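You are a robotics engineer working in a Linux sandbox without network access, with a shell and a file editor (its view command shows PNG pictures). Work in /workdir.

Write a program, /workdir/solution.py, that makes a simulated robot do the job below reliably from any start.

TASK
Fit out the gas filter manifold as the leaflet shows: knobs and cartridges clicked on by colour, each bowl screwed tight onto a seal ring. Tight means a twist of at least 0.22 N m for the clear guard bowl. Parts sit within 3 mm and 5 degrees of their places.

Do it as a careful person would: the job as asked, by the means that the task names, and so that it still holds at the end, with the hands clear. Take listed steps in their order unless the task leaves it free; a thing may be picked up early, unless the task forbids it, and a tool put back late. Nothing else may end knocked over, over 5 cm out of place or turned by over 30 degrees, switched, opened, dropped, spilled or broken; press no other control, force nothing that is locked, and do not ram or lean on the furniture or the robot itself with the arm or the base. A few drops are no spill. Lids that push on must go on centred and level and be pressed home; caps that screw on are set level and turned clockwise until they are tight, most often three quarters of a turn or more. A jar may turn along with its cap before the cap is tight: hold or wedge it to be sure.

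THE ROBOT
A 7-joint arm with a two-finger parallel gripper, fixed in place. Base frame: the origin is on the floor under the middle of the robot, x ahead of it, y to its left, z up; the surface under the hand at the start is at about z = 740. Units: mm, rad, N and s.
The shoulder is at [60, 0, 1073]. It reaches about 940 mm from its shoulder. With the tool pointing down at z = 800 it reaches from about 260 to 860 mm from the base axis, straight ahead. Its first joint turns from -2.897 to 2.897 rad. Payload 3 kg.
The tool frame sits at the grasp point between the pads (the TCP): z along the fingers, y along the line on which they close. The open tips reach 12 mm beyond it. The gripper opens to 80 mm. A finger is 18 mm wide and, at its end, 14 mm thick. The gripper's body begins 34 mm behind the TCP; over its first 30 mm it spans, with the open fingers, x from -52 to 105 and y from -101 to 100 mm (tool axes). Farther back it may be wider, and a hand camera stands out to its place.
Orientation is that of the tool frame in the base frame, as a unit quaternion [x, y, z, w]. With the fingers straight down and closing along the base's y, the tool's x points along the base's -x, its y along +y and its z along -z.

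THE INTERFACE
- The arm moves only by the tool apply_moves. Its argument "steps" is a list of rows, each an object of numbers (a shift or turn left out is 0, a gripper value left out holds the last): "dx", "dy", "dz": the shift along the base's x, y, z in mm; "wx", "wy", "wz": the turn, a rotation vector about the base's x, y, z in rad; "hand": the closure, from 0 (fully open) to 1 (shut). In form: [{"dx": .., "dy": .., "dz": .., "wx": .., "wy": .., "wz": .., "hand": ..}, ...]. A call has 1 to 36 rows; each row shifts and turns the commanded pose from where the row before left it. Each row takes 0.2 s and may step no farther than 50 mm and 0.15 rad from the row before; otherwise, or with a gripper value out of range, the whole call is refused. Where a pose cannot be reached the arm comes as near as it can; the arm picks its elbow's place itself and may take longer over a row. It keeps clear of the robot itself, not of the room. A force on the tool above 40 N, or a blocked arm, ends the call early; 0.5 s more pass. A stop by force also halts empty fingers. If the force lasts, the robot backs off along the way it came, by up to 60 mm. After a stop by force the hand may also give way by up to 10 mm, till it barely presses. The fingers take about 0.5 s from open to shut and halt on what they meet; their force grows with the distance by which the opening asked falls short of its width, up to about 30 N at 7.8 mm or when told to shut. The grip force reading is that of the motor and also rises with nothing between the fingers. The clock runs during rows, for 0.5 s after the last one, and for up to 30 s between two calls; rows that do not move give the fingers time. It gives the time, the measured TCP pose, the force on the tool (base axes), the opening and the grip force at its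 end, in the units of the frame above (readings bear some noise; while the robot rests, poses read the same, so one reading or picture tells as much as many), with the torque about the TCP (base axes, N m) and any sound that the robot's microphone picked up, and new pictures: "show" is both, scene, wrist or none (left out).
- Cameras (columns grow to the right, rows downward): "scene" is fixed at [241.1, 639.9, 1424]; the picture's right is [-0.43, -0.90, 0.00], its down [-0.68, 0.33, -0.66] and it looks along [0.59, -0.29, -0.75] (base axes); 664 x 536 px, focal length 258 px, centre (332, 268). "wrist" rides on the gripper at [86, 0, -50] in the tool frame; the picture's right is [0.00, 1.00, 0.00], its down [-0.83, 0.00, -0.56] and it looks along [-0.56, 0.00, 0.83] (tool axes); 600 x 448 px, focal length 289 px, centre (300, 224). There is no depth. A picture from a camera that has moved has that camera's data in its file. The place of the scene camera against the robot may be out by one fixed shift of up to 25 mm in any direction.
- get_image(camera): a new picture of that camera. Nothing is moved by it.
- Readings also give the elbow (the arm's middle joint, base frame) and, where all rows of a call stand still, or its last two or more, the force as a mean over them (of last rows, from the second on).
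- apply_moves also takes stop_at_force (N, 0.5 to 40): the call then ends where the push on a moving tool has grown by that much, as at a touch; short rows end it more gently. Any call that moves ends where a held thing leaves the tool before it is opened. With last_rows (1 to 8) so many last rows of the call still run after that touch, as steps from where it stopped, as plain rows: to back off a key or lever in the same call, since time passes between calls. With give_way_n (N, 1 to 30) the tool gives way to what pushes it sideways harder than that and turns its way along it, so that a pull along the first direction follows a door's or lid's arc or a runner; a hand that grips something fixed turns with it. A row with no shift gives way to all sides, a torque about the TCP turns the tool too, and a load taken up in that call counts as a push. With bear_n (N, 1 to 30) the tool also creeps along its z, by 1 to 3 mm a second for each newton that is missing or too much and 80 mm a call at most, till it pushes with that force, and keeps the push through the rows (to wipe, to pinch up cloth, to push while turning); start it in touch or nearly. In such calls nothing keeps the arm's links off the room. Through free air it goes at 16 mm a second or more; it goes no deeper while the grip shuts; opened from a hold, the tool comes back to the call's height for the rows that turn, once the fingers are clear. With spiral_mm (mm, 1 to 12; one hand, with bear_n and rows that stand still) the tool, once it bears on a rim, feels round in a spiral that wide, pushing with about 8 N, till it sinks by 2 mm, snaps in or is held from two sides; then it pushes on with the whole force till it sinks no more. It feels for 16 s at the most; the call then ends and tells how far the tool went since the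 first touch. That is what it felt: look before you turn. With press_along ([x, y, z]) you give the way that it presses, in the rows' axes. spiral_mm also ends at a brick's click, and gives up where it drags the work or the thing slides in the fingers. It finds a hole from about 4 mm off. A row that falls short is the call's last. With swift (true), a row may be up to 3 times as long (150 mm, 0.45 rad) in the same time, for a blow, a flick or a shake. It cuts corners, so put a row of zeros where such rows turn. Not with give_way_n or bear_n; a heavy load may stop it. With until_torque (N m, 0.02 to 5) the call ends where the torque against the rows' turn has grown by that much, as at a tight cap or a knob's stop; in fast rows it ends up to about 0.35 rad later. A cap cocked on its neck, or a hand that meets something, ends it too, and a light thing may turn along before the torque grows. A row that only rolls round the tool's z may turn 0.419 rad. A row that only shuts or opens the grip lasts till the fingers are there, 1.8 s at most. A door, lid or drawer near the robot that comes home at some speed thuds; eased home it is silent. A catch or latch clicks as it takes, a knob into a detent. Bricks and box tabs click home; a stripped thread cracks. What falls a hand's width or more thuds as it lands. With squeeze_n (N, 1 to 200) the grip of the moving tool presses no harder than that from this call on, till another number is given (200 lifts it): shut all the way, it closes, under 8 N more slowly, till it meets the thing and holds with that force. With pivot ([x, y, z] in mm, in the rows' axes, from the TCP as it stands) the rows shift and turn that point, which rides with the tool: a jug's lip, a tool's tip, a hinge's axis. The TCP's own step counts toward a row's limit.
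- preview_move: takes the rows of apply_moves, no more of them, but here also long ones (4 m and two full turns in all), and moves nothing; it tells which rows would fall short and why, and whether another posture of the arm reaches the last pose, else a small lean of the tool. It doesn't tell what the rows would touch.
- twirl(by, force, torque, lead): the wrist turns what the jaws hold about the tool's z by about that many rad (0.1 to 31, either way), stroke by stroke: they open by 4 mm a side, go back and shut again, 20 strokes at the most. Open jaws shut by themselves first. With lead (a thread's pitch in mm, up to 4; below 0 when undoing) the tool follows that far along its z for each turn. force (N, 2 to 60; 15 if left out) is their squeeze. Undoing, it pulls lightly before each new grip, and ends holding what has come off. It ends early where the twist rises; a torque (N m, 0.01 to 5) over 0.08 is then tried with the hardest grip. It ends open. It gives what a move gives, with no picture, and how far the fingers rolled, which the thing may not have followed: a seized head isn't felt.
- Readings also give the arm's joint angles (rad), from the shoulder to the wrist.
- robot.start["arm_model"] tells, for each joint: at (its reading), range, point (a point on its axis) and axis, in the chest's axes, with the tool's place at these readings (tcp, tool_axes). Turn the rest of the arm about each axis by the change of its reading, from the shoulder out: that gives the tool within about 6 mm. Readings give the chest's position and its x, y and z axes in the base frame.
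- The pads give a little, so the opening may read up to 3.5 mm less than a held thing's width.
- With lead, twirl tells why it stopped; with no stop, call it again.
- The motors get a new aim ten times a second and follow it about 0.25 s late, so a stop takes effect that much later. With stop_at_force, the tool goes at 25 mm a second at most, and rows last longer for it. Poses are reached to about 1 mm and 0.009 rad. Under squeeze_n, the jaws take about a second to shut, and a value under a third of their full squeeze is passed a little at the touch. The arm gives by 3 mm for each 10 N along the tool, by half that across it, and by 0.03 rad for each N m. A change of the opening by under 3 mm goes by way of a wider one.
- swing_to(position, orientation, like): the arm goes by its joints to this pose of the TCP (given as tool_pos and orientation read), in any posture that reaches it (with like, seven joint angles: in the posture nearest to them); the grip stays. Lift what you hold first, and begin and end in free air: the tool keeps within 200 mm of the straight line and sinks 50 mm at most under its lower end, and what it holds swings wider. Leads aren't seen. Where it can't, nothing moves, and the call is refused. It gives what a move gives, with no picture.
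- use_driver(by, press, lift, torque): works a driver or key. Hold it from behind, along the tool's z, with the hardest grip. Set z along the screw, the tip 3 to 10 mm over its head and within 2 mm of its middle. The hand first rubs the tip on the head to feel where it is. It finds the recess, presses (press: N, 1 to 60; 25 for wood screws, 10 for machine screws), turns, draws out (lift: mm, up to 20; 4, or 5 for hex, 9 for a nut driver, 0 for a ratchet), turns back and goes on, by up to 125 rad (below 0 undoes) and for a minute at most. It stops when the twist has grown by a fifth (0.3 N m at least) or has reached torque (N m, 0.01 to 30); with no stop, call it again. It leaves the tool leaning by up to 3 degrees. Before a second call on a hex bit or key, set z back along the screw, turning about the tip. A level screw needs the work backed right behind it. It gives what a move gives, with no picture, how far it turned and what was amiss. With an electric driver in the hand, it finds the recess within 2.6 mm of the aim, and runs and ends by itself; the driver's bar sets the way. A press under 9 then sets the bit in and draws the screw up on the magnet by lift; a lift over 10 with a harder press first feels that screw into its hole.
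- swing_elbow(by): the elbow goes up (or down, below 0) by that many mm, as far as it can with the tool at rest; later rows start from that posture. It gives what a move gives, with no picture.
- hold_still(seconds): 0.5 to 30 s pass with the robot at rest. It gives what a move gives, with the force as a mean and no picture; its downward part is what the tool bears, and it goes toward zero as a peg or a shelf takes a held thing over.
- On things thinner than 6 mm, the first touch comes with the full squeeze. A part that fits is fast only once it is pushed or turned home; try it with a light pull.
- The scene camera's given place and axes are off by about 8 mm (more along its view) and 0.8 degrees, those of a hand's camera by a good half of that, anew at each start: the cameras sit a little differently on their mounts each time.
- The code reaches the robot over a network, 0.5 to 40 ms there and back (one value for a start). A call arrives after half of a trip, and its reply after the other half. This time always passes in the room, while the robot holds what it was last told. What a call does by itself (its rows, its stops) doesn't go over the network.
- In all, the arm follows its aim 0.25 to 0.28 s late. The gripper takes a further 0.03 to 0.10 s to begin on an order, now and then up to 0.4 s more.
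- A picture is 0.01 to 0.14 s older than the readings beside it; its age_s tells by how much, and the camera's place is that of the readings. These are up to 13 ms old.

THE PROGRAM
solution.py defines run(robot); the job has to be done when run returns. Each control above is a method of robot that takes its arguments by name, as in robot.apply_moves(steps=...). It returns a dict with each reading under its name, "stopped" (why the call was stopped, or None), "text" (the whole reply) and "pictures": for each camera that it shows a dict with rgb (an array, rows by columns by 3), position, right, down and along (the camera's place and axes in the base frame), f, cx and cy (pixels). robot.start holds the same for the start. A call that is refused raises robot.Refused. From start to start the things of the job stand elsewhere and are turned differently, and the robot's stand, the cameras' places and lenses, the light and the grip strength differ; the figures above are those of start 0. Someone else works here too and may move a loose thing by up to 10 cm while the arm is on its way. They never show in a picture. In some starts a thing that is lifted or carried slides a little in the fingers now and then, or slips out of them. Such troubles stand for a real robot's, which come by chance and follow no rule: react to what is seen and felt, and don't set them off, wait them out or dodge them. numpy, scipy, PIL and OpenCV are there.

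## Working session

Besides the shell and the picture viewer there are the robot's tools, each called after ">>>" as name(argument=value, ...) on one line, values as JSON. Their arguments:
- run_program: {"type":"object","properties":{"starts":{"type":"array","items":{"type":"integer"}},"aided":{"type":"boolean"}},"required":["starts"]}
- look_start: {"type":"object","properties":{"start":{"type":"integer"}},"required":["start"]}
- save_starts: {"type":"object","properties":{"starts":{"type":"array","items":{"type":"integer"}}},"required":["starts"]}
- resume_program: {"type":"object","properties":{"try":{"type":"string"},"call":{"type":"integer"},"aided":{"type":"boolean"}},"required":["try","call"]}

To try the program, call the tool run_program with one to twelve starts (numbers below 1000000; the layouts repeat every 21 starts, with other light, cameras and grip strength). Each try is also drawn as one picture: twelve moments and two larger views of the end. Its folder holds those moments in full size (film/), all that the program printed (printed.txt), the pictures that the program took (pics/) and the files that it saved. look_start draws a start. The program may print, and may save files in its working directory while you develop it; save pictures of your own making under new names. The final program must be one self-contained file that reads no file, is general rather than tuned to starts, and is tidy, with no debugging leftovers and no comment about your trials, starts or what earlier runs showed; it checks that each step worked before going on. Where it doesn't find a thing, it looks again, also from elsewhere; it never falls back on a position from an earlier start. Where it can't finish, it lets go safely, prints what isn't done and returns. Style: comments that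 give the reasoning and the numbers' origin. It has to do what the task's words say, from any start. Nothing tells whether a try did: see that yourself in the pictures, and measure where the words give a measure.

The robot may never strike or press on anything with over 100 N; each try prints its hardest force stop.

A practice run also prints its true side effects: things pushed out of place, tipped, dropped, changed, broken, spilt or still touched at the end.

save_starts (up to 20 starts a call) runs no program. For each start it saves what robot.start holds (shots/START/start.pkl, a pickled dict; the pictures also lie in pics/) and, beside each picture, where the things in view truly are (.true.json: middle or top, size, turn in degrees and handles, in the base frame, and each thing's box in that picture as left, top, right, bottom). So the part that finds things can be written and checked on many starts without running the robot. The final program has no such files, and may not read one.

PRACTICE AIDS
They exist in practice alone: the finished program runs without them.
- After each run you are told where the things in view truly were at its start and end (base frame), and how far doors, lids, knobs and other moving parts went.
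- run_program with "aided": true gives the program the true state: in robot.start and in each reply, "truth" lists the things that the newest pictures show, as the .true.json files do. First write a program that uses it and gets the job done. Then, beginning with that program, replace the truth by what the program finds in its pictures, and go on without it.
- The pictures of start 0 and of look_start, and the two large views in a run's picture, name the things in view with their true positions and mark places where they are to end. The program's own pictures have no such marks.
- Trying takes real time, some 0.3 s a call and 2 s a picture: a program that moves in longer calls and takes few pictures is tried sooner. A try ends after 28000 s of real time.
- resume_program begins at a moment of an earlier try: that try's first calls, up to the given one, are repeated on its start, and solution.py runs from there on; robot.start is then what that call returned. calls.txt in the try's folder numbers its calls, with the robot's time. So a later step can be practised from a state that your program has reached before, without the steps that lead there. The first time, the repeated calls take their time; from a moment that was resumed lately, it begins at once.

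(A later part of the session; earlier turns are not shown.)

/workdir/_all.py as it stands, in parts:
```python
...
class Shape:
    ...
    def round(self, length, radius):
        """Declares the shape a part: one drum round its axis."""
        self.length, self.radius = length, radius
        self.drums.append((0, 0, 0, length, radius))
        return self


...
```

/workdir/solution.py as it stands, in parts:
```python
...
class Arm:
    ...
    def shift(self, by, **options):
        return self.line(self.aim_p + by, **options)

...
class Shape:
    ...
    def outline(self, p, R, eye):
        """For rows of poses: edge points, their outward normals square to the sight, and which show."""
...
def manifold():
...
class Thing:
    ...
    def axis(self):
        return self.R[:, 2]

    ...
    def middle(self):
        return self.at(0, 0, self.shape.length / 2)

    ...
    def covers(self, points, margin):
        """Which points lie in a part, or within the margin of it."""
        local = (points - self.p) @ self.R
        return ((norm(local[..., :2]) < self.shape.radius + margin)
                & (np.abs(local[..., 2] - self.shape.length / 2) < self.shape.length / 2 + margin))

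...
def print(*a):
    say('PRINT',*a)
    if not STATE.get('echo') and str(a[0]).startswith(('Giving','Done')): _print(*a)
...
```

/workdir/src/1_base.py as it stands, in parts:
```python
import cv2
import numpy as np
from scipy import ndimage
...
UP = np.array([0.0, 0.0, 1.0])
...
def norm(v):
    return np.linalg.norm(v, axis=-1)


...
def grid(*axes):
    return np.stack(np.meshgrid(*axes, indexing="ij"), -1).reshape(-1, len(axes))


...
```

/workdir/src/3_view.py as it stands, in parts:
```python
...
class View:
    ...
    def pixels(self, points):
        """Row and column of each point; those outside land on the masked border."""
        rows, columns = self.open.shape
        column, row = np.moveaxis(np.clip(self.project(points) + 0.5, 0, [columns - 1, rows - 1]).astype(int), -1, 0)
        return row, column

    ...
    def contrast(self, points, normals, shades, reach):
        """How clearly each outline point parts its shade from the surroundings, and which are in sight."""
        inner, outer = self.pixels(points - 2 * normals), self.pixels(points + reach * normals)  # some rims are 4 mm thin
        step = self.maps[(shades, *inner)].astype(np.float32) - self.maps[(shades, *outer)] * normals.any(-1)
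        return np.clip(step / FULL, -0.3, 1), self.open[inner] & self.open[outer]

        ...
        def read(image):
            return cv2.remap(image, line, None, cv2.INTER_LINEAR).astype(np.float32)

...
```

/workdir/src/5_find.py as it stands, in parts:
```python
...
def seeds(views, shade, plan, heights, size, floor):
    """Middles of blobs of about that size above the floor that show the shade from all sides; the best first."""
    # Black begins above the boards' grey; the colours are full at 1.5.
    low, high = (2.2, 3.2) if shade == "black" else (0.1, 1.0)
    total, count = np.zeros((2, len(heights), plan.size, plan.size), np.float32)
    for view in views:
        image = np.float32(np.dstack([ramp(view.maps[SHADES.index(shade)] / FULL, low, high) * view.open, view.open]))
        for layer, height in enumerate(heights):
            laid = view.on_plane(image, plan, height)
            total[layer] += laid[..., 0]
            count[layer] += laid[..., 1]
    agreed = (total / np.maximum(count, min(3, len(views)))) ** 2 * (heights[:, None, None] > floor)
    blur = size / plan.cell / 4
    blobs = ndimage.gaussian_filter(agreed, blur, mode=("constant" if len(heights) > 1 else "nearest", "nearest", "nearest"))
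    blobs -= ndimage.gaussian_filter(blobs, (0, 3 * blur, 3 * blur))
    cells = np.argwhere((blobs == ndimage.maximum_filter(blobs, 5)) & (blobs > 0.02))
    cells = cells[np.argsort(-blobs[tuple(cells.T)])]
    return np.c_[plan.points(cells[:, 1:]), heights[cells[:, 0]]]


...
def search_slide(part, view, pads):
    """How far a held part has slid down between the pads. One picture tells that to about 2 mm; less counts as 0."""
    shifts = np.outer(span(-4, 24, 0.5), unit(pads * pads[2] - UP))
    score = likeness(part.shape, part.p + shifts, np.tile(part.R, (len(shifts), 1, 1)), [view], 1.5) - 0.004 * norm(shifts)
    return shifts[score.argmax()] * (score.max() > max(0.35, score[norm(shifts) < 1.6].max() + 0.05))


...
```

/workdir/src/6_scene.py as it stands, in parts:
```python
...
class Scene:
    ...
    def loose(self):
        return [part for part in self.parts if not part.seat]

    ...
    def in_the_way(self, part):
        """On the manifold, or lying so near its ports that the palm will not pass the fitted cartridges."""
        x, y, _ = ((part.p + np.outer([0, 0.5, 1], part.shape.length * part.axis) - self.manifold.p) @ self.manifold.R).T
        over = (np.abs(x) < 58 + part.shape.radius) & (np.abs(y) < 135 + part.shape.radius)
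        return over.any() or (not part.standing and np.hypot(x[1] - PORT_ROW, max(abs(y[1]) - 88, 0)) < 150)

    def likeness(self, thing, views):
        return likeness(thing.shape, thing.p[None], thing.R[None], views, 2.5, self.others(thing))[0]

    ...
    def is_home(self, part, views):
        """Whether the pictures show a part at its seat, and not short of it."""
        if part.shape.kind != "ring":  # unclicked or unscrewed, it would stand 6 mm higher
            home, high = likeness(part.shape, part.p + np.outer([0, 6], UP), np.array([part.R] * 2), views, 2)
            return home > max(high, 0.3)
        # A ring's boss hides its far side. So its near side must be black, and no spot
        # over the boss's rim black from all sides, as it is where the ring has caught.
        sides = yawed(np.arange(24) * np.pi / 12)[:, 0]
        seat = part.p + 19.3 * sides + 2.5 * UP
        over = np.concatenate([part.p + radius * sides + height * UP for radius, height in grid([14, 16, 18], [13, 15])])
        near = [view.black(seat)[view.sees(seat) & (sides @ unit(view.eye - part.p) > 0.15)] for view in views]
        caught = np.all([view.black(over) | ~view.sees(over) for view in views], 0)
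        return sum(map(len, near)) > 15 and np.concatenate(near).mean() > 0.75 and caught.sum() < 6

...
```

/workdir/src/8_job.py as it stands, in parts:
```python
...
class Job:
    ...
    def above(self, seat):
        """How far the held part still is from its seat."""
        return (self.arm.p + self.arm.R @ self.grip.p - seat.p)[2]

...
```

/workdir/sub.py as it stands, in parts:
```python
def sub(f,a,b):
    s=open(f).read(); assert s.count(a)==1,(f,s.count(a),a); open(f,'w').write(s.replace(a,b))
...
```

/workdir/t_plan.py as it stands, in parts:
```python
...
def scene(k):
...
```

```bash
cd /workdir && cat src/8_job.py dev_spy.py
```

```text
# ---------------------------------------------------------------------------
# The job
# ---------------------------------------------------------------------------

# Headings (from the shoulder's line of sight), slants and distances of the camera.
CALIBRATION = ((0, 0.55, 330), (1.2, 0.55, 290), (1.2, 0.2, 290), (-1.2, 0.2, 290), (-1.2, 0.55, 290))
WIDE = ((-1.1, 0.55, 370), (0, 0.7, 380), (0, 0.25, 370), (1.1, 0.55, 370))
CLOSE = ((-1.3, 0.6, 230), (0, 0.75, 230), (0, 0.2, 230), (1.3, 0.6, 230))
TIGHT = 0.3  # N m: the task's 0.22 with room for the error of the reading
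THREAD, PITCH = 6.0, 2.0  # how far a bowl screws down till it meets its ring, and how far in one turn


class Job:
    def __init__(self, robot):
        self.robot, self.arm = robot, Arm(robot)
        self.random = np.random.default_rng(0)
        self.mount = np.zeros(6)
        self.scene = None
        self.hunts_left = 0           # searches of the whole table that may still end in vain
        self.part = self.grip = None  # the part in the hand, and its pose in the tool frame
        picture = robot.start["pictures"]["wrist"]
        self.eye = (picture["position"] - self.arm.p) @ self.arm.R
        self.sight = np.array(picture["along"]) @ self.arm.R

    # Moving and looking

    def planner(self, part):
        return Planner(self.scene, self.arm.model, part)

    def travel(self, p, R):
        """To a pose, or to as near above it as leaves room all round."""
        arm, skin, step = self.arm, hand_skin(self.arm.width), 40
        if self.part:  # gently, as one carries small things near a table's edge
            skin, step = np.r_[skin, self.grip.skin(8)], 14
        ways = self.planner(self.part).ways((arm.aim_p, arm.aim_R), (p, R), skin)
        if not any(arm.sweep(path, step) for path in ways):
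            raise Trouble("the arm finds no way there")

    def lower(self, by):
        """Straight down among things. A touch sends the hand back up, to see what has changed."""
        arm = self.arm
        if by > 0 and arm.shift(-by * UP, step=5, stop_at_force=5):
            self.check_grip()
            self.scene.failures.append((arm.p, arm.R))
            arm.shift(20 * UP, step=5)
            self.hunt(arm.p)
            raise Trouble("the hand touched something on its way down")

    def look(self):
        """A picture from the hand. It also shows whether a held part has slid."""
        arm, part, grip = self.arm, self.part, self.grip
        arm.shift(np.zeros(3), show="wrist")  # a row at rest, since a picture is older than the readings
        view = View(arm.reply["pictures"]["wrist"], arm, self.mount)
        if part:
            part.p, part.R = arm.p + arm.R @ grip.p, arm.R @ grip.R
            slide = search_slide(part, view, arm.R[:, 1])
            part.p, grip.p = part.p + slide, grip.p + slide @ arm.R
            view.in_front.append(part.skin(8))
            view.remount(self.mount)
        return view

    def look_round(self, target, vantages):
        """Pictures of a point from several sides; flatter ones where the arm does not reach over it."""
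        model, views = self.arm.model, []
        bearing = model.polar(target, DOWN)[0]
        for heading, slant, distance in vantages:
            tips = np.arctan2(-self.sight[0], self.sight[2]) - slant - span(0, 0.9, 0.1)
            R = yawed(bearing + heading) @ turn(np.outer(tips, [0, 1, 0])) @ DOWN
            p = target - R @ (self.eye + distance * self.sight)
            for easy in np.flatnonzero(model.solve(p, R)[1] < 1)[:1]:
                try:
                    self.travel(p[easy], R[easy])
                    views.append(self.look())
                except Trouble as trouble:
                    print(f"One view is left out: {trouble}.")
        return views

    # Finding

    def find_manifold(self):
        """Pans over the table till the manifold shows; seen from five sides it also calibrates the camera."""
        arm = self.arm
        for bearing in (None, 0.5, 1.0, -0.5, 0, -1.0, 1.5, -1.5):
            if bearing is not None:  # at a height that clears the leaflet
                path = np.linspace(arm.model.polar(arm.aim_p, arm.aim_R), [bearing, 480, 0, 0, 0, 0], 40)
                path[:, 2] = TABLE + 320
                arm.sweep(path)
            value, found = search_manifold(self.look(), self.random)
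            if value < 0.45:  # other things reach 0.3
                continue
            found.p[2] = TABLE
            self.scene = self.scene or Scene(found, self.random)
            self.scene.manifold = found
            self.scene.move_fitted()
            views = self.look_round(found.at(0, 0, DECK), CALIBRATION)
            if len(views) > 2 and fit(found, views, leeway([20, 20, 0], [0, 0, 0.05]), self.scene.parts,
                                      reaches=(12, 9, 6, 4, 3, 2, 2, 2), mount=self.mount).min() > 0.45:
                self.scene.move_fitted()
                return views
        raise Trouble("the manifold is not to be found")

    def survey(self):
        """Maps the table: the parts lie about the boards on either side of the manifold."""
        views = self.find_manifold()
        for side in (-1, 1):
            views += self.look_round(self.scene.manifold.at(20, 330 * side, 60), WIDE[::-side])
        self.scene.map_table(views)
        for shape, count in self.missing():
            self.scene.find_parts(shape, count, views)

    def missing(self):
        """Shapes of which parts are not accounted for, and how many; the plainest to see first."""
        needed = [(make(colour), 1) for make in (cartridge, knob) for colour in STATIONS] + [(ring(), 3), (bowl(), 3)]
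        known = [(part.shape.kind, part.shape.colour) for part in self.scene.parts]
        counts = [(shape, count - known.count((shape.kind, shape.colour))) for shape, count in needed]
        return [(shape, count) for shape, count in counts if count > 0]

    def hunt(self, near):
        """Checks the loose parts about a point and looks for missing ones: there first, then all over the table."""
        scene, near = self.scene, np.r_[near[:2], TABLE + 30]
        places = sorted((scene.manifold.at(x, y, 30) for x in (-150, 80) for y in (-450, -150, 150, 450)),
                        key=lambda place: norm(place - near)) if self.hunts_left else []
        views = []
        for place, vantages in [(near, CLOSE), (near, WIDE[::-1]), *((place, WIDE) for place in places)]:
            views = views[-4:] + self.look_round(place, vantages)
            for part in scene.loose():
                seeing = nearest_views(part.middle, views)
                nearby = part is not self.part and len(seeing) > 1 and norm(part.middle - place) < 220
                if nearby and scene.likeness(part, seeing) < 0.35:
                    scene.parts.remove(part)
            known = len(scene.parts)
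            for shape, count in self.missing() if len(views) > 2 else []:
                scene.find_parts(shape, count, views)
            for part in scene.parts[known:]:
                part.views = views if place is near and norm(part.middle - near) < 130 else []
            if not self.missing():
                return
        self.hunts_left = max(self.hunts_left - 1, 0)

    def find_again(self, part):
        """Forgets where a part was thought to be, and looks for it from there."""
        self.scene.parts.remove(part)
        self.hunt(part.middle)

    def measure_manifold(self, views):
        """It stands loose, so it is measured anew before and after each part goes on."""
        scene, stand = self.scene, self.scene.manifold
        fits = []
        for reaches in ((3, 2, 2), (10, 7, 5, 3, 2, 2)):  # the wide search alone may take shadows for edges
            moved = Thing(stand.shape, stand.p, stand.R)
            share = fit(moved, views, leeway([3, 3, 0], [0, 0, 0.02]), scene.others(self.part), reaches=reaches).max()
            fits.append((share, moved))
        share, moved = max(fits, key=lambda pair: pair[0])
        if share < 0.35:
            self.find_manifold()
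            raise Trouble("the manifold was not where it had been")
        scene.manifold = moved
        scene.move_fitted()

    # Picking up

    def next_move(self, kind):
        """The part to take next, with its grip: one in the way, else one that is due; else a neighbour of these."""
        scene, shoulder = self.scene, self.arm.model.shoulder
        due = sorted((part for part in scene.loose() if part.shape.kind == kind),
                     key=lambda part: (not part.standing, norm(part.p - shoulder)))
        for wanted in ([part for part in scene.loose() if scene.in_the_way(part)], due):
            gaps = {other: min(norm(other.middle - part.middle) for part in wanted)
                    for other in scene.loose() if wanted and other not in wanted}
            neighbours = sorted((other for other in gaps if gaps[other] < 170), key=lambda other: gaps[other] - other.middle[2])
            for part in wanted + neighbours:
                if not part.standing and not part.views:  # which way up it lies shows only from near by
                    self.find_again(part)
                    return None
                choice = self.planner(part).choose_grip(self.seat_for(part, kind))
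                if choice:
                    return part, *choice
        for part in due[:1]:
            self.find_again(part)
        raise Trouble(f"no {kind} can be gripped" if due else f"a {kind} is not to be found")

    def seat_for(self, part, kind):
        """The part as it would sit on the manifold; None if its turn has not come or something lies there."""
        scene = self.scene
        for colour, place in scene.free_seats(kind).items():
            if part.shape.kind == kind and part.shape.colour in (colour, None):
                seat = Thing(part.shape, scene.manifold.at(*place), scene.manifold.R, place)
                column = seat.p + np.outer(span(0, 100, 5), UP)
                if not any(other.covers(column, part.shape.radius + 3).any() for other in scene.loose() if other is not part):
                    return seat
        return None

    def approach(self, part, grip, R):
        """Brings the open fingers round a part, making sure on the way that it is still there."""
        arm, scene = self.arm, self.scene
        self.travel(part.p - R @ grip.p + HOVER * UP, R)
        arm.jaws(opening_for(part.shape))
        views = list(part.views)
        for last in (False, True):
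            views.append(self.look())
            scene.refine(part, views)
            if scene.likeness(part, views[-1:]) < 0.4:
                self.find_again(part)
                raise Trouble(f"the {part} was not where it had been")
            if not last and scene.seems_reversed(part, views[-1:]):
                part.p, part.R, part.standing = part.at(0, 0, part.shape.length), part.R @ DOWN, False
                part.views = views
                raise Trouble(f"the {part} is the other way round")
            R = turn(swing(R @ grip.axis, part.axis)) @ R
            p = part.p - R @ grip.p
            arm.align(R)
            arm.settle(np.r_[p[:2], arm.p[2]], 0.8 if last else 2.0)
            if not last:
                self.lower(arm.p[2] - p[2] - 45)  # at 45 the tips are still above the part
        if not arm.shift((p[2] - arm.p[2]) * UP, step=4, stop_at_force=4):
            arm.settle(p, 0.8)
        elif arm.p[2] > p[2] + 3:
            scene.failures.append((p, R))
            arm.shift(20 * UP, step=5)
            self.find_again(part)
            raise Trouble(f"the fingers met something at the {part}")

    def pick(self, part, grip, R):
        arm = self.arm
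        self.approach(part, grip, R)
        # The pads will bring the part into the plane between them.
        axis = unit(part.axis @ arm.R * [1, 0, 1])
        axes = np.c_[np.cross([0, 1, 0], axis), [0, 1, 0], axis]
        self.part, self.grip = part, Thing(part.shape, (part.p - arm.p) @ arm.R * [1, 0, 1], axes)
        arm.jaws(0)
        self.check_grip()
        start = arm.aim_p
        if arm.shift(15 * UP, step=3, rest=3, stop_at_force=12) or arm.force[2] < -3:  # no part weighs over 1 N
            self.check_grip()
            self.scene.failures.append((start, R))
            arm.line(start, step=3, stop_at_force=12)
            self.let_go()
            self.find_again(part)
            raise Trouble(f"the {part} is caught")

    def check_grip(self):
        """The opening reads up to 3.5 mm less than the width held, and a bowl is 5 thinner than its collar."""
        part = self.part
        if part and not -10 < self.arm.width - 2 * part.shape.radius < 2.5:
            self.let_go()
            self.find_again(part)
            raise Trouble(f"the {part} is not in the fingers")

    def let_go(self):
        arm, part = self.arm, self.part
        part.p, part.R, part.views = arm.p + arm.R @ self.grip.p, arm.R @ self.grip.R, []
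        self.part = self.grip = None
        arm.jaws(opening_for(part.shape))

    # Putting down

    def put(self, kind):
        """Takes the held part to its seat, or else to a free spot from where the next grip can."""
        arm, part, grip = self.arm, self.part, self.grip
        seat = self.seat_for(part, kind) if part.standing and part.misses < 2 else None
        name, goal, R = self.planner(part).choose_goal(grip, seat)
        goal, entry = (seat, SEATS[kind][2]) if name == "seat" else (goal, 0)
        self.travel(goal.p - R @ grip.p + (entry + 35) * UP, R)
        views = []
        for last in (False, True):
            self.check_grip()
            views.append(self.look())
            if goal is seat:
                self.measure_manifold(views)
                seat.p = self.scene.manifold.at(*seat.seat)
            if not last:
                arm.settle(np.r_[goal.p[:2], part.p[2]], 1.5, grip.p)
                self.lower(part.p[2] - goal.p[2] - entry - 14)
        if goal is seat:
            arm.settle(seat.p + (entry + 5) * UP, 0.45, grip.p)
            self.seat_part(seat)
        else:
            self.set_down(name)

    def set_down(self, name):
        arm, part = self.arm, self.part
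        arm.shift(-min(28, arm.tips - TABLE - 1.5) * UP, step=1.2, stop_at_force=2.5)
        self.check_grip()
        self.let_go()
        part.standing = name == "stand"
        if part.standing:
            part.p, part.R = np.r_[part.middle[:2], TABLE], np.eye(3)
        arm.shift(45 * UP, step=8)
        if part.misses > 1:  # it may be the wrong way up
            self.find_again(part)

    # Fitting

    def above(self, seat):
        """How far the held part still is from its seat."""
        return (self.arm.p + self.arm.R @ self.grip.p - seat.p)[2]

    def press(self, seat, force, step=1.0):
        """Down till the part bears with that force. It aims well past home: the arm gives 0.3 mm for each newton."""
        self.arm.shift(-(self.above(seat) + 0.3 * force + 10) * UP, step=step, stop_at_force=force)
        self.check_grip()
        return self.arm.heard

    def feel(self):
        """From a rim, feels round for the hole."""
        self.arm.shift(np.zeros(3), bear_n=9, spiral_mm=4, press_along=[0, 0, -1])
        self.arm.take_aim()
        self.check_grip()
        return self.arm.heard

    def click_on(self, seat):
        """A knob snaps at 2 N and a cartridge at 10. Unheard, a part is tried with a light pull."""
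        force = {"knob": 6, "cartridge": 15}[seat.shape.kind]
        if "snap" in self.press(seat, force, 0.8) or "snap" in self.feel() or "snap" in self.press(seat, force, 0.8):
            return True
        return self.above(seat) < 3 and bool(self.arm.shift(6 * UP, step=0.3, stop_at_force=3.5)) and self.above(seat) < 4

    def work_on(self, seat):
        """A ring has 0.6 mm of play, and swings in the pads where it catches: it is worked on in small circles."""
        arm, entry = self.arm, SEATS["ring"][2]
        rows = np.arange(32)
        for radius in (1.5, 2.2, 2.8):
            top = arm.aim_p + (entry + 3 - self.above(seat)) * UP
            helix = top + yawed(rows * np.pi / 4)[:, 0] * radius - np.outer(rows * 0.35, UP)
            arm.line(top, step=3)
            if not arm.follow([(p, arm.aim_R) for p in helix], stop_at_force=16):
                arm.line(np.r_[top[:2], arm.aim_p[2]])
            self.press(seat, 7)
            if arm.tips < seat.p[2] + 1.5 or self.above(seat) < 2.5:  # caught on one side, it stays 6 mm high
                arm.shift(1.2 * UP)  # the tips are not to scrape the deck as they open
                return True
        return False

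    def set_on(self, seat):
        """A bowl comes to rest on its thread 6 mm short of home, but on top of the boss at 8."""
        self.press(seat, 4)
        if self.above(seat) > THREAD + 1.2:
            self.feel()
        return self.above(seat) < THREAD + 4

    def seat_part(self, seat):
        arm, part = self.arm, self.part
        kind = part.shape.kind
        if not {"ring": self.work_on, "bowl": self.set_on}.get(kind, self.click_on)(seat):
            part.misses += 1
            arm.shift(20 * UP, step=3, stop_at_force=15)
            raise Trouble(f"the {part} did not go onto its seat")
        self.let_go()
        if kind == "bowl":
            self.screw(part, seat)
        part.seat = seat.seat
        self.scene.move_fitted()
        arm.shift(50 * UP, step=8)

    def screw(self, part, seat):
        """Turns a bowl that rests on its thread till it is tight. The hand takes it anew, square on the thread's axis."""
        arm = self.arm
        grip = Thing(part.shape, 110 * UP, DOWN)
        part.p, part.R = seat.p + THREAD * UP, seat.R
        if angle_between(arm.R[:, 2], -UP) > 0.05 or arm.p[2] < part.at(0, 0, 100)[2]:
            R = self.planner(part).reach([grip], part.p[None], part.R[None], 0)[1][0, 0]
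            arm.shift(45 * UP, step=8)
            self.travel(part.at(0, 0, 155), R)
            self.measure_manifold([self.look()])
            part.p = self.scene.manifold.at(*seat.seat) + THREAD * UP
            arm.settle(np.r_[part.p[:2], arm.p[2]], 0.8)
            self.lower(arm.p[2] - part.at(0, 0, 110)[2])
        arm.settle(part.at(0, 0, 110), 0.4)
        turned = 0
        for _ in range(4):
            rolled, why = arm.twirl(12, force=25, torque=TIGHT, lead=PITCH)
            turned += rolled
            if "torque" in why and turned * PITCH / (2 * np.pi) > THREAD - 1.5:
                return
        arm.twirl(-min(turned + 2, 31), force=25, lead=-PITCH)  # it is cocked, or the thread has not taken
        arm.jaws(opening_for(part.shape))
        arm.shift(45 * UP, step=8)
        self.find_again(part)
        raise Trouble(f"the {part} did not come tight on its ring")

    def inspect(self, kind):
        """Looks the fitted parts of a kind over. One that is not home counts as loose again."""
        scene = self.scene
        views = self.look_round(scene.manifold.at(0, 0, 60), CLOSE)
        if len(views) < 3:
            raise Trouble("the manifold cannot be seen from all sides")
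        self.measure_manifold(views)
        for part in [part for part in scene.parts if part.shape.kind == kind]:
            if not scene.is_home(part, views):
                self.find_again(part)
                raise Trouble(f"the {part} does not sit right")

    # The whole

    def fit_all(self, kind):
        """Takes up parts and puts them down till every seat of one kind is filled."""
        self.hunts_left = 3
        for _ in range(24):  # a part may take three moves, and its neighbours some more
            try:
                self.check_grip()
                if not self.scene.free_seats(kind):
                    self.inspect(kind)
                if not self.scene.free_seats(kind):
                    return
                if not self.part:
                    if self.missing() and self.hunts_left:
                        self.hunt(self.scene.manifold.p)
                    move = self.next_move(kind)
                    if not move:
                        continue
                    self.pick(*move)
                self.put(kind)
            except (Trouble, self.robot.Refused) as trouble:
                print(f"Trying again: {trouble}.")
        raise Trouble(f"the tries at the {kind}s are used up")

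    def give_up(self):
        """Puts down what the hand holds: on a free spot if there is one, else where it is."""
        if self.part:
            self.part.standing, self.part.misses = False, 0
            try:
                self.put(None)
            except Trouble:
                if self.part:
                    self.arm.shift(-max(self.arm.p[2] - TABLE, 0) * UP, step=3, stop_at_force=3)
                    self.let_go()
        for kind in SEATS:
            for colour in self.scene.free_seats(kind) if self.scene else STATIONS:
                print(f"Not done: the {kind} at the {colour} station.")

    def run(self):
        arm = self.arm
        try:
            arm.line(np.r_[arm.p[:2], max(arm.p[2], TABLE + 300)])
            self.survey()
            for kind in SEATS:
                self.fit_all(kind)
            print("Done: all knobs, rings, cartridges and bowls are fitted.")
        except Trouble as trouble:
            print(f"Giving up: {trouble}.")
            self.give_up()
        arm.shift(60 * UP, step=10)


def run(robot):
    Job(robot).run()


# ---- development logging ----
import pickle, traceback, time
LOG=[]; NOTES=[]; STATE={'truth':None,'t':0,'n':0}
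def strip(r):
    r=dict(r); r['pictures']={k:{a:b for a,b in v.items() if a!='rgb'} for k,v in r.get('pictures',{}).items()}; return r
def say(*a):
    line=f"[{STATE['n']:4d} {STATE['t']:6.0f}] "+' '.join(str(np.round(x,1).tolist()) if isinstance(x,np.ndarray) else f'{x:.2f}' if isinstance(x,float) else str(x) for x in a)
    NOTES.append(line)
    if STATE.get('echo'): _print(line)
_print=print
def print(*a):
    say('PRINT',*a)
    if not STATE.get('echo') and str(a[0]).startswith(('Giving','Done')): _print(*a)
class Spy:
    def __init__(s,robot): s.r=robot; s.start=robot.start; s.Refused=robot.Refused; LOG.append(('start',{},strip(robot.start)))
    def __getattr__(s,name):
        def call(**k):
            try: r=getattr(s.r,name)(**k)
            except s.r.Refused as e:
                LOG.append((name,k,str(e))); say('REFUSED',name,str(e)[:200]); raise
            LOG.append((name,k,strip(r))); STATE['n']=len(LOG)-1; STATE['t']=r.get('t',STATE['t']); STATE['w']=r.get('gripper_width',STATE.get('w'))
            if r.get('pictures') and 'truth' in r: STATE['truth']=r['truth']
            if r.get('heard'): say('heard',r['heard'])
            if r.get('stopped') and name!='preview_move': say('stop',name,r['stopped'][:70],np.array(r['contact_force']),'z',float(r['tool_pos'][2]))
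            if name=='twirl': say('twirl',r.get('fingers rolled'),r.get('strokes'),np.array(r['tool_pos']),r['ft_torque'])
            if name=='swing_to': say('swing')
            if 'would fall short' in r: say('short',str(r['would fall short'])[:150])
            return r
        return call
def truth_of(q):
    c=[t for t in STATE['truth'] or [] if t['name'].endswith(q.shape.kind) and (q.shape.colour is None or t['name'].startswith(q.shape.colour))]
    if not c: return ['(no truth)'] if STATE['truth'] else []
    mid=q.middle if q.shape.kind!='manifold' else q.at(0,0,24)
    t=min(c,key=lambda t:norm(mid-t['centre']))
    return ['err',mid-t['centre'],'tilt',round(float(np.degrees(np.arccos(np.clip(q.axis[2],-1,1)))),1),'/',t['tilt']]
def wrap(cls,name,before=None,after=None):
    f=getattr(cls,name)
    def g(s,*a,**k):
        if before: before(s,*a,**k)
        r=f(s,*a,**k)
        if after: after(s,r,*a,**k)
        return r
    setattr(cls,name,g)
def pol(j,p,R):
    o=j.arm.model.polar(p,R); return f"R{o[1]:.0f} out{-o[4]:.1f} sd{o[3]:.1f} roll{o[5]:.1f}"
def mf(j,p): return np.round((p-j.scene.manifold.p)@j.scene.manifold.R)
wrap(Job,'survey',after=lambda j,r:say('SURVEY',len(j.scene.parts),'mount',j.mount[:3],j.mount[3:]*1000,[f'{q}:{np.degrees(np.arccos(np.clip(q.axis[2],-1,1))):.0f}' for q in j.scene.parts if not q.standing]))
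wrap(Job,'pick',before=lambda j,q,g,R:say('PICK',q,mf(j,q.middle),'slant',round(np.degrees(np.arctan2(-g.axis[0],-g.axis[2]))),g.p,pol(j,q.p-R@g.p,R)),
     after=lambda j,r,q,g,R:say(' gripped w',float(j.arm.width),'grip',j.grip.p))
wrap(Job,'hunt',before=lambda j,p:say('HUNT',mf(j,p),[str(Thing(s,0,0)) for s,c in j.missing()]),after=lambda j,r,p:say(' found',j.scene.parts[-1],mf(j,j.scene.parts[-1].middle),j.scene.parts[-1].standing,*truth_of(j.scene.parts[-1]),'missing',len(j.missing())))
wrap(Scene,'likeness',after=lambda s,r,q,v:say('  like',q,float(r),*truth_of(q)))
wrap(Planner,'choose_goal',after=lambda s,r,g,seat:say('GOAL',r[0],np.round((r[1].middle-s.scene.manifold.p)@s.scene.manifold.R),round(float(np.degrees(np.arccos(np.clip(r[1].axis[2],-1,1)))))))
_slide=search_slide
def search_slide(q,v,pads):
    r=_slide(q,v,pads); say('  held',q,'w',float(STATE['w']),'slide',float(r[2]),*truth_of(q)); return r
wrap(Job,'measure_manifold',before=lambda j,v:STATE.update(m=j.scene.manifold.p.copy(),shares=[]),after=lambda j,r,v:say('  manifold moved',j.scene.manifold.p-STATE['m'],'share',np.round(np.array(STATE['shares'])*100),*truth_of(j.scene.manifold)[:2]))
wrap(Job,'seat_part',before=lambda j,s:say('  insert miss',j.arm.p+j.arm.R@j.grip.p-s.p-(SEATS[s.shape.kind][2]+5)*UP),after=lambda j,r,s:say('SEATED',Thing(s.shape,0,0)))
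wrap(Job,'press',after=lambda j,r,s,*a:say('  above',float(j.above(s)),'tips',float(j.arm.tips-s.p[2])))
wrap(Job,'feel',before=lambda j:say('FEEL'))
_fit=fit
def fit(*a,**k):
    z=a[0].p[2]; r=_fit(*a,**k)
    if len(r): STATE.setdefault('shares',[]).append(r[-1]); STATE['last']=('share',float(r[-1]),'dz',float(a[0].p[2]-z))
    if k.get('mount') is not None: say('calibration shares',np.round(r*100))
    return r
_like=likeness
def likeness(shape,p,R,views,reach,others=()):
    r=_like(shape,p,R,views,reach,others)
    if len(p)==2: say('INSPECT' if reach==2 else '  flip',shape.kind,len(views),'home',float(r[0]),'short',float(r[1:].max()),*truth_of(Thing(shape,p[0],R[0])))
    return r
wrap(Scene,'is_home',after=lambda s,r,q,v:q.shape.kind=='ring' and (r or q in s.parts) and say('INSPECT ring',len(v),r,*truth_of(q)))
_run=run
def run(robot):
    t0=time.time()
    try: _run(Spy(robot))
    except Exception:
        say(traceback.format_exc()); _print(traceback.format_exc().strip().splitlines()[-1][:150])
    say('END real',time.time()-t0)
    if not STATE.get('echo'):
        pickle.dump(LOG,open('log.pkl','wb')); open('notes.txt','w').write('\n'.join(NOTES)+'\n')
```

```bash
cd /workdir && ls runs | tail -12 && d=$(ls -d runs/021*60*) && ls $d && grep -n "PRINT" runs/021*/notes.txt | cut -c1-170 && sed -n 1,40p $d/notes.txt | cut -c1-200
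```

```text
020_start46
020_start48
020_start55
020_start57
021_start43
021_start44
021_start46
021_start49
021_start53
021_start54
021_start59
021_start60
calls.txt
film
film.png
log.pkl
notes.txt
pics
printed.txt
solution.py
runs/021_start43/notes.txt:218:[ 428   1029] PRINT Done: all knobs, rings, cartridges and bowls are fitted.
runs/021_start44/notes.txt:214:[ 420   1005] PRINT Done: all knobs, rings, cartridges and bowls are fitted.
runs/021_start46/notes.txt:239:[ 551   1146] PRINT Trying again: the arm was stopped on its way (stopped in row 9: the held thing left the tool; the commanded pose is now
runs/021_start46/notes.txt:243:[ 565   1166] PRINT Trying again: the bowl is not in the fingers.
runs/021_start46/notes.txt:285:[ 676   1444] PRINT Done: all knobs, rings, cartridges and bowls are fitted.
runs/021_start49/notes.txt:229:[ 483   1120] PRINT Done: all knobs, rings, cartridges and bowls are fitted.
runs/021_start53/notes.txt:53:[ 105    216] PRINT Trying again: the blue knob is the other way round.
runs/021_start53/notes.txt:214:[ 426    926] PRINT Trying again: the arm was stopped on its way (stopped in row 13: the held thing left the tool; the commanded pose is no
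runs/021_start53/notes.txt:218:[ 440    942] PRINT Trying again: the bowl is not in the fingers.
runs/021_start53/notes.txt:280:[ 592   1379] PRINT Done: all knobs, rings, cartridges and bowls are fitted.
runs/021_start54/notes.txt:282:[ 658   1442] PRINT Done: all knobs, rings, cartridges and bowls are fitted.
runs/021_start59/notes.txt:238:[ 514   1154] PRINT Done: all knobs, rings, cartridges and bowls are fitted.
runs/021_start60/notes.txt:28:[  71    122] PRINT Trying again: the orange knob was not where it had been.
runs/021_start60/notes.txt:228:[ 451   1068] PRINT Done: all knobs, rings, cartridges and bowls are fitted.
[  19     26] swing
[  24     30] calibration shares [97.0, 95.0, 94.0, 98.0, 99.0]
[  35     44] swing
[  52     65]   like green cartridge 0.60 err [-0.4, -0.6, 0.5] tilt 0.00 / 0
[  52     65]   like orange cartridge 0.66 err [0.0, -0.3, 0.5] tilt 0.00 / 0
[  52     65]   like blue cartridge 0.69 err [0.1, 0.8, 0.5] tilt 0.00 / 0
[  52     65]   like green knob 0.82 err [-1.0, 0.1, 0.5] tilt 0.00 / 0
[  52     65]   like orange knob 0.97 err [-0.7, 0.6, 0.5] tilt 0.00 / 0
[  52     65]   like blue knob 0.93 err [-0.4, 1.3, 0.5] tilt 0.00 / 0
[  52     65]   like ring 0.90 err [-0.6, 0.1, 0.0] tilt 0.00 / 0
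[  52     65]   like ring 0.86 err [-0.3, -0.1, 0.0] tilt 0.00 / 0
[  52     65]   like ring 0.86 err [0.1, -0.3, 0.0] tilt 0.00 / 0
[  52     65]   like bowl 0.77 err [0.8, 0.4, 0.5] tilt 0.00 / 0
[  52     65]   like bowl 0.76 err [0.5, -0.0, 0.5] tilt 0.00 / 0
[  52     65]   like bowl 0.84 err [1.4, 0.6, 0.5] tilt 0.00 / 0
[  52     65] SURVEY 12 mount [0.2, -1.6, -7.7] [1.4, 6.4, 6.3] []
[  52     65] PICK orange knob [-120.0, -258.0, 18.0] slant 0 [0.0, 0.0, 15.0] R378 out0.0 sd0.0 roll-0.8
[  56    102] swing
[  59    104]   like orange knob 1.00 err [0.0, -0.1, 0.5] tilt 0.00 / 0
[  59    104]   flip knob 1 home 1.00 short 0.79 err [0.0, -0.1, 0.5] tilt 0.00 / 0
[  61    110]   like orange knob 0.01 err [-52.0, -4.1, 0.5] tilt 0.00 / 0
[  61    110] HUNT [-119.0, -259.0, 18.0] ['orange knob']
[  71    122]   like blue cartridge 0.81 err [0.1, 0.8, 0.5] tilt 0.00 / 0
[  71    122]   like green knob 0.73 err [-1.0, 0.1, 0.5] tilt 0.00 / 0
[  71    122]   like blue knob 0.99 err [-0.4, 1.3, 0.5] tilt 0.00 / 0
[  71    122]   like orange knob 1.00 err [0.0, 0.2, 0.5] tilt 0.00 / 0
[  71    122]  found orange knob [-67.0, -254.0, 18.0] True err [0.0, 0.2, 0.5] tilt 0.00 / 0 missing 0
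[  71    122] PRINT Trying again: the orange knob was not where it had been.
[  71    122] PICK blue knob [-106.0, -302.0, 18.0] slant -15 [-3.1, 0.0, 18.1] R394 out0.1 sd0.2 roll-2.0
[  75    134]   like blue knob 1.00 err [0.3, 0.4, 0.5] tilt 0.00 / 0
[  75    134]   flip knob 1 home 1.00 short 0.79 err [0.3, 0.4, 0.5] tilt 0.00 / 0
[  77    140]   like blue knob 1.00 err [0.1, 0.3, 0.5] tilt 0.00 / 0
[  81    147]  gripped w 23.60 grip [-3.5, -0.0, 18.2]
[  81    147] GOAL seat [-36.0, 88.0, 40.0] 0
[  85    162]   held blue knob w 23.60 slide 0.00 err [-0.0, -0.2, -0.7] tilt 0.30 / 0
[  85    162]   manifold moved [-0.3, -0.5, 0.0] share [96.0, 96.0] err [-0.6, -0.2, 0.0]
[  87    165]   held blue knob w 23.60 slide -0.00 err [-0.1, 0.3, 0.2] tilt 0.30 / 0
[  87    165]   manifold moved [-0.0, -0.0, 0.0] share [95.0, 95.0] err [-0.6, -0.2, 0.0]
[  89    168]   insert miss [0.0, 0.2, 0.4]
[  90    173] heard snap
```

```bash
cd /workdir && awk 'length>120{print FILENAME": "FNR": "length}' src/*.py; python3 -m pyflakes solution.py 2>&1 | head; nproc; free -g | head -2; df -h /workdir | tail -1
```

```text
src/3_view.py: 96: 122
src/5_find.py: 32: 125
src/5_find.py: 136: 123
src/6_scene.py: 43: 121
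src/6_scene.py: 67: 121
src/8_job.py: 170: 128
src/8_job.py: 189: 126
src/8_job.py: 316: 122
src/8_job.py: 356: 122
python3.13: No module named pyflakes
2
               total        used        free      shared  buff/cache   available
Mem:               3           0           3           0           0           3
/dev/vda        252G  4.9G   77G   6% /
```

```bash
cd /workdir && cat t_moved.py; cat t_drops.py; ls runs | cut -c1-3 | uniq -c; grep -l "not where it had been" runs/*/notes.txt | wc -l; grep -h "not where it had been" runs/*/notes.txt | sed 's/.*Trying again: //' | sort | uniq -c
```

```text
import pickle,sys,numpy as np
# things that appear at a new place without having been near the hand
for d in sys.argv[1:]:
    try: L=pickle.load(open(d+'/log.pkl','rb'))
    except Exception: continue
    seen={}; grips=[]; out=[]
    for i,e in enumerate(L):
        r=e[-1] if isinstance(e,tuple) else e
        if not isinstance(r,dict) or 'tool_pos' not in r: continue
        if r['gripper_width']<50: grips.append(np.array(r['tool_pos']))
        if not r.get('pictures'): continue
        for t in r.get('truth',[]):
            c=np.array(t['centre']); S=seen.setdefault(t['name'],[])
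            if all(np.linalg.norm(c-s)>6 for s in S):
                limit=3 if t['name'] in('black seal ring','clear guard bowl') else 1
                if len(S)>=limit and not any(np.linalg.norm(c-g)<75 for g in grips): out.append((i,r['t'],t['name'],c.tolist(),'from',min(S,key=lambda s:np.linalg.norm(c-s)).tolist()))
                S.append(c)
    if out: print(d,*out[:5],sep='\n   ')
import pickle,glob,re,sys,numpy as np
for d in sorted(sum((glob.glob(f'runs/{a}_*') for a in sys.argv[1:]),[])):
    try: N=open(d+'/notes.txt').read().splitlines(); L=pickle.load(open(d+'/log.pkl','rb'))
    except FileNotFoundError: continue
    for i,l in enumerate(N):
        if 'PICK' in l: pk=re.search(r'PICK (.*?) \[(.*?)\] slant (\S+)',l)
        if 'stop apply' in l and 'left the tool' in l:
            n=int(l[1:5]); r=L[n][2]
            h=next((re.search(r'HUNT \[(.*?)\]',x) for x in N[i:] if 'HUNT' in x),None); f=next((re.search(r'found (.*?) \[(.*?)\] (\w+) .*missing (\d)',x) for x in N[i:] if ' found' in x),None)
            print(d[5:],n,pk[1],'from',pk[2],'sl',pk[3],'| z',round(r['tool_pos'][2]-740),'at',h and h[1].rsplit(',',1)[0],'-> ',f and (f[2]+' '+f[3] if f[4]=='0' else 'LOST'))
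      1 004
      1 005
      1 006
      1 007
      1 008
      3 009
      1 010
      9 011
      9 012
      2 013
     12 014
      3 015
      1 016
      1 017
      8 018
     12 019
      5 020
      8 021
6
      1 the green knob was not where it had been.
      2 the manifold was not where it had been.
      3 the orange knob was not where it had been.
      3 the ring was not where it had been.
```

```bash
cd /workdir && python3 t_moved.py runs/009_* runs/011_* runs/012_* runs/013_* runs/014_* runs/015_* runs/018_* runs/019_* runs/020_* runs/021_* 2>&1 | cut -c1-190 | head -70; grep -B6 "manifold was not where" runs/*/notes.txt | cut -c1-200
```

```text
runs/015_start5
   (147, 218.4, 'folded teal t-shirt', [755.0, 326.0, 371.0], 'from', [747.0, 314.0, 391.0])
runs/018_start3
   (129, 234.9, 'orange valve knob', [168.0, -91.0, 12.0], 'from', [425.0, -88.0, 754.0])
runs/018_start5
   (493, 836.5, 'green oxygen cartridge', [295.0, 391.0, 753.0], 'from', [236.0, 411.0, 787.0])
runs/018_start9
   (487, 767.0, 'clear guard bowl', [462.0, 27.0, 22.0], 'from', [618.0, 488.0, 809.0])
runs/019_start53
   (77, 139.4, 'green valve knob', [412.0, -282.0, 748.0], 'from', [483.0, -284.0, 748.0])
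runs/019_start54
   (905, 1398.8, 'black seal ring', [79.0, 490.0, 742.0], 'from', [156.0, 490.0, 742.0])
runs/020_start43
   (111, 199.0, 'blue valve knob', [630.0, -706.0, 8.0], 'from', [482.0, -100.0, 758.0])
runs/021_start53
   (431, 932.1, 'clear guard bowl', [774.0, 300.0, 799.0], 'from', [711.0, 404.0, 799.0])
runs/018_start19/notes.txt-[ 157    264]   held ring w 41.60 slide 0.00 err [0.6, 0.2, 0.6] tilt 2.60 / 8
runs/018_start19/notes.txt-[ 160    266]   held ring w 41.60 slide 0.00 err [-0.0, -0.1, 0.3] tilt 22.90 / 24
runs/018_start19/notes.txt-[ 164    274] swing
runs/018_start19/notes.txt-[ 166    275]   held ring w 41.60 slide 0.00 err [-0.7, 0.4, 0.1] tilt 22.50 / 24
runs/018_start19/notes.txt-[ 169    278]   held ring w 41.60 slide 0.00 err [-0.4, -0.4, 0.5] tilt 2.30 / 9
runs/018_start19/notes.txt-[ 169    278] calibration shares [89.0, 92.0, 84.0, 87.0, 87.0]
runs/018_start19/notes.txt:[ 169    278] PRINT Trying again: the manifold was not where it had been.
--
runs/018_start19/notes.txt-[ 200    329]   held ring w 41.90 slide -0.00 err [0.3, 0.1, -0.8] tilt 2.50 / 4
runs/018_start19/notes.txt-[ 203    333]   held ring w 41.90 slide -0.00 err [-1.0, 0.6, -0.6] tilt 2.60 / 4
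runs/018_start19/notes.txt-[ 206    335]   held ring w 41.90 slide 0.00 err [-0.5, 0.0, -1.2] tilt 22.40 / 23
runs/018_start19/notes.txt-[ 209    340]   held ring w 41.90 slide 0.00 err [-0.1, 0.1, -0.6] tilt 22.60 / 23
runs/018_start19/notes.txt-[ 212    343]   held ring w 41.90 slide -0.00 err [0.4, -0.1, -0.2] tilt 2.50 / 4
runs/018_start19/notes.txt-[ 212    343] calibration shares [89.0, 86.0, 85.0, 84.0, 87.0]
runs/018_start19/notes.txt:[ 212    343] PRINT Trying again: the manifold was not where it had been.
```

```bash
cd /workdir && python3 t_drops.py 014 015 018 019 020 021
```

```text
015_start10 147 green knob from -91.0, -423.0, 18.0 sl 0 | z 138 at -33.0, -167.0 ->  -51.0, -316.0, 18.0 True
015_start10 189 blue knob from -117.0, -354.0, 14.0 sl -30 | z 118 at -92.0, -120.0 ->  -89.0, -284.0, 18.0 True
018_start3 122 orange knob from -132.0, -251.0, 14.0 sl -45 | z 182 at -115.0, -200.0 ->  -40.0, -10.0, 34.0 False
018_start5 436 green cartridge from -151.0, 85.0, 13.0 sl 45 | z 168 at -151.0, 84.0 ->  -147.0, 87.0, 13.0 False
018_start5 489 green cartridge from -152.0, 14.0, 47.0 sl 0 | z 244 at -90.0, -13.0 ->  -125.0, -42.0, 13.0 False
018_start5 735 bowl from -153.0, 90.0, 59.0 sl 0 | z 269 at -151.0, 90.0 ->  -168.0, 176.0, 21.0 False
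018_start9 483 ring from -78.0, 247.0, 15.0 sl -15 | z 326 at -97.0, 33.0 ->  253.0, 112.0, 8.0 False
019_start62 369 ring from -150.0, 90.0, 2.0 sl 0 | z 87 at -30.0, 92.0 ->  -87.0, 95.0, 2.0 True
020_start43 106 blue knob from -76.0, -310.0, 18.0 sl -30 | z 146 at -68.0, -296.0 ->  LOST
021_start46 551 bowl from -151.0, -25.0, 21.0 sl 45 | z 50 at -125.0, 72.0 ->  -133.0, 15.0, 21.0 False
021_start53 426 bowl from 101.0, 244.0, 59.0 sl 0 | z 137 at 140.0, 113.0 ->  165.0, 140.0, 59.0 True
```

```bash
cd /workdir && cat sub.py && cp -r src v/src_021 && cat > /tmp/e1.py <<'EOF'
import sys; sys.path.insert(0,'/workdir')
from sub import sub
sub('src/1_base.py','import cv2\n','''"""Fits out the gas filter manifold in the leaflet's order: knobs, seal rings, cartridges, bowls.

The hand camera calibrates itself on the manifold and finds each part by its outline. A part that
stands goes straight to its seat; one that lies is first stood up on the table. Each step is checked
by sight, force or sound, and a part that is not where it should be is looked for again.

Units are mm, rad and N. A pose is a position p with a rotation matrix R, in the base frame.
"""

import cv2
''')
sub('src/3_view.py','''        inner, outer = self.pixels(points - 2 * normals), self.pixels(points + reach * normals)  # some rims are 4 mm thin
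''','''        inner = self.pixels(points - 2 * normals)  # no deeper, since some rims are 4 mm thin
        outer = self.pixels(points + reach * normals)
''')
sub('src/5_find.py','''    blobs = ndimage.gaussian_filter(agreed, blur, mode=("constant" if len(heights) > 1 else "nearest", "nearest", "nearest"))
''','''    borders = ("constant" if len(heights) > 1 else "nearest", "nearest", "nearest")
    blobs = ndimage.gaussian_filter(agreed, blur, mode=borders)
''')
sub('src/5_find.py','''    score = likeness(part.shape, part.p + shifts, np.tile(part.R, (len(shifts), 1, 1)), [view], 1.5) - 0.004 * norm(shifts)
''','''    score = likeness(part.shape, part.p + shifts, np.tile(part.R, (len(shifts), 1, 1)), [view], 1.5)
    score -= 0.004 * norm(shifts)  # of two equal fits, the nearer is the likelier
''')
sub('src/6_scene.py','''        x, y, _ = ((part.p + np.outer([0, 0.5, 1], part.shape.length * part.axis) - self.manifold.p) @ self.manifold.R).T
''','''        spine = part.p + np.outer([0, 0.5, 1], part.shape.length * part.axis)
        x, y, _ = ((spine - self.manifold.p) @ self.manifold.R).T
''')
sub('src/6_scene.py','''        over = np.concatenate([part.p + radius * sides + height * UP for radius, height in grid([14, 16, 18], [13, 15])])
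''','''        over = np.concatenate([part.p + radius * sides + z * UP for radius, z in grid([14, 16, 18], [13, 15])])
''')
sub('src/8_job.py','''            neighbours = sorted((other for other in gaps if gaps[other] < 170), key=lambda other: gaps[other] - other.middle[2])
''','''            neighbours = [other for other in gaps if gaps[other] < 170]  # within the sweep of the palm and the camera
            neighbours.sort(key=lambda other: gaps[other] - other.middle[2])  # the near and the tall hinder most
''')
sub('src/8_job.py','''                if not any(other.covers(column, part.shape.radius + 3).any() for other in scene.loose() if other is not part):
''','''                strays = [other for other in scene.loose() if other is not part]
                if not any(other.covers(column, part.shape.radius + 3).any() for other in strays):
''')
sub('src/8_job.py','''        return self.above(seat) < 3 and bool(self.arm.shift(6 * UP, step=0.3, stop_at_force=3.5)) and self.above(seat) < 4
''','''        resists = self.above(seat) < 3 and self.arm.shift(6 * UP, step=0.3, stop_at_force=3.5)
        return bool(resists) and self.above(seat) < 4
''')
sub('src/8_job.py','''        """Turns a bowl that rests on its thread till it is tight. The hand takes it anew, square on the thread's axis."""
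''','''        """Turns a bowl that rests on its thread till it is tight. The hand takes it anew, square on the thread."""
''')
sub('src/8_job.py','''        except Trouble as trouble:
            print(f"Giving up: {trouble}.")''','''        except (Trouble, self.robot.Refused) as trouble:
            print(f"Giving up: {trouble}.")''')
sub('src/8_job.py','''            except Trouble:
                if self.part:''','''            except (Trouble, self.robot.Refused):
                if self.part:''')
EOF
python3 /tmp/e1.py && awk 'length>120{print FILENAME": "FNR": "length}' src/*.py; ./build.sh && python3 - <<'EOF'
import ast,re,collections
s=open('/workdir/solution.py').read()
t=ast.parse(s)
names=collections.Counter(re.findall(r'[A-Za-z_]\w*',s))
for n in ast.walk(t):
    if isinstance(n,(ast.FunctionDef,ast.ClassDef)) and names[n.name]<2 and not n.name.startswith('__'): print('unused def',n.name)
    if isinstance(n,ast.Name) and isinstance(n.ctx,ast.Store) and names[n.id]<2: print('unused name',n.id,n.lineno)
    if isinstance(n,ast.Attribute) and isinstance(n.ctx,ast.Store) and names[n.attr]<2: print('unused attr',n.attr,n.lineno)
    if isinstance(n,ast.FunctionDef):
        used={x.id for x in ast.walk(n) if isinstance(x,ast.Name) and isinstance(x.ctx,ast.Load)}
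        for a in n.args.args:
            if a.arg not in used and a.arg!='self': print('unused arg',n.name,a.arg)
        for x in ast.walk(n):
            if isinstance(x,ast.Name) and isinstance(x.ctx,ast.Store) and x.id not in used and x.id!='_': print('unused local',n.name,x.id)
EOF
grep -n "\.table\b\|into_heap\|\.bare\b" solution.py | cut -c1-140
```

```text
def sub(f,a,b):
    s=open(f).read(); assert s.count(a)==1,(f,s.count(a),a); open(f,'w').write(s.replace(a,b))
def between(f,a,b,new):
    s=open(f).read(); i=s.index(a); j=s.index(b,i) if b else len(s); open(f,'w').write(s[:i]+new+s[j:])
unused local find_boards value
314:        self.maps, self.bare = shade_maps(self.rgb.astype(np.float32))
326:        hidden = np.ones(self.bare.shape, np.uint8)
850:        bare = np.sort([view.on_plane(view.bare * view.open, plan, TABLE) for view in views], 0)
855:        self.table = cv2.fillConvexPoly(np.zeros(bare.shape, np.uint8), hull, 1) > 0
856:        self.boards = self.find_boards(views, self.table & ~bare)
860:        strange = self.table & ~bare & (distance_to(known, plan) > 6)
862:        self.into_heap = distance_to(self.table & ~heaps, plan) * heaps
863:        self.heaps = TABLE + heaps * np.minimum(85 + 2 * self.into_heap, 275)
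864:        self.bare = bare
900:        floor = np.where(self.table & (self.into_heap < 25), self.ground(), np.inf)[cells]
1046:            asides = asides[distance_to(~self.scene.table, self.plan)[self.plan.cells(asides)] > 100]
1091:        room = distance_to((self.heights > TABLE) | ~self.scene.bare, self.plan)
```

```bash
cd /workdir && python3 - <<'EOF'
import glob,re,collections,numpy as np
D=collections.defaultdict(list)
for f in glob.glob('runs/02[01]_*/notes.txt'):
    for l in open(f):
        m=re.search(r'INSPECT (\w+) (\d) home (\S+) short (\S+)',l)
        if m: D[m[1]].append((float(m[3]),float(m[4]),int(m[2])))
for k,v in D.items():
    v=np.array(v); print(k,len(v),'home min/mean',v[:,0].min(),v[:,0].mean().round(2),'margin min/mean',(v[:,0]-v[:,1]).min().round(2),(v[:,0]-v[:,1]).mean().round(2),'views',v[:,2].min())
EOF
grep -h "FEEL\|caught\|did not\|met something\|touched" runs/02[01]_*/notes.txt | sed 's/.*\] //' | sort | uniq -c; grep -h "heard" runs/02[01]_*/notes.txt | sed 's/.*\] //' | sort | uniq -c
```

```text
knob 36 home min/mean 0.33 0.63 margin min/mean 0.17 0.29 views 4.0
cartridge 36 home min/mean 0.49 0.69 margin min/mean 0.06 0.26 views 4.0
bowl 33 home min/mean 0.45 0.53 margin min/mean 0.16 0.22 views 4.0
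      4 FEEL
     74 heard snap
      1 heard thud
      1 heard thud, thud
```

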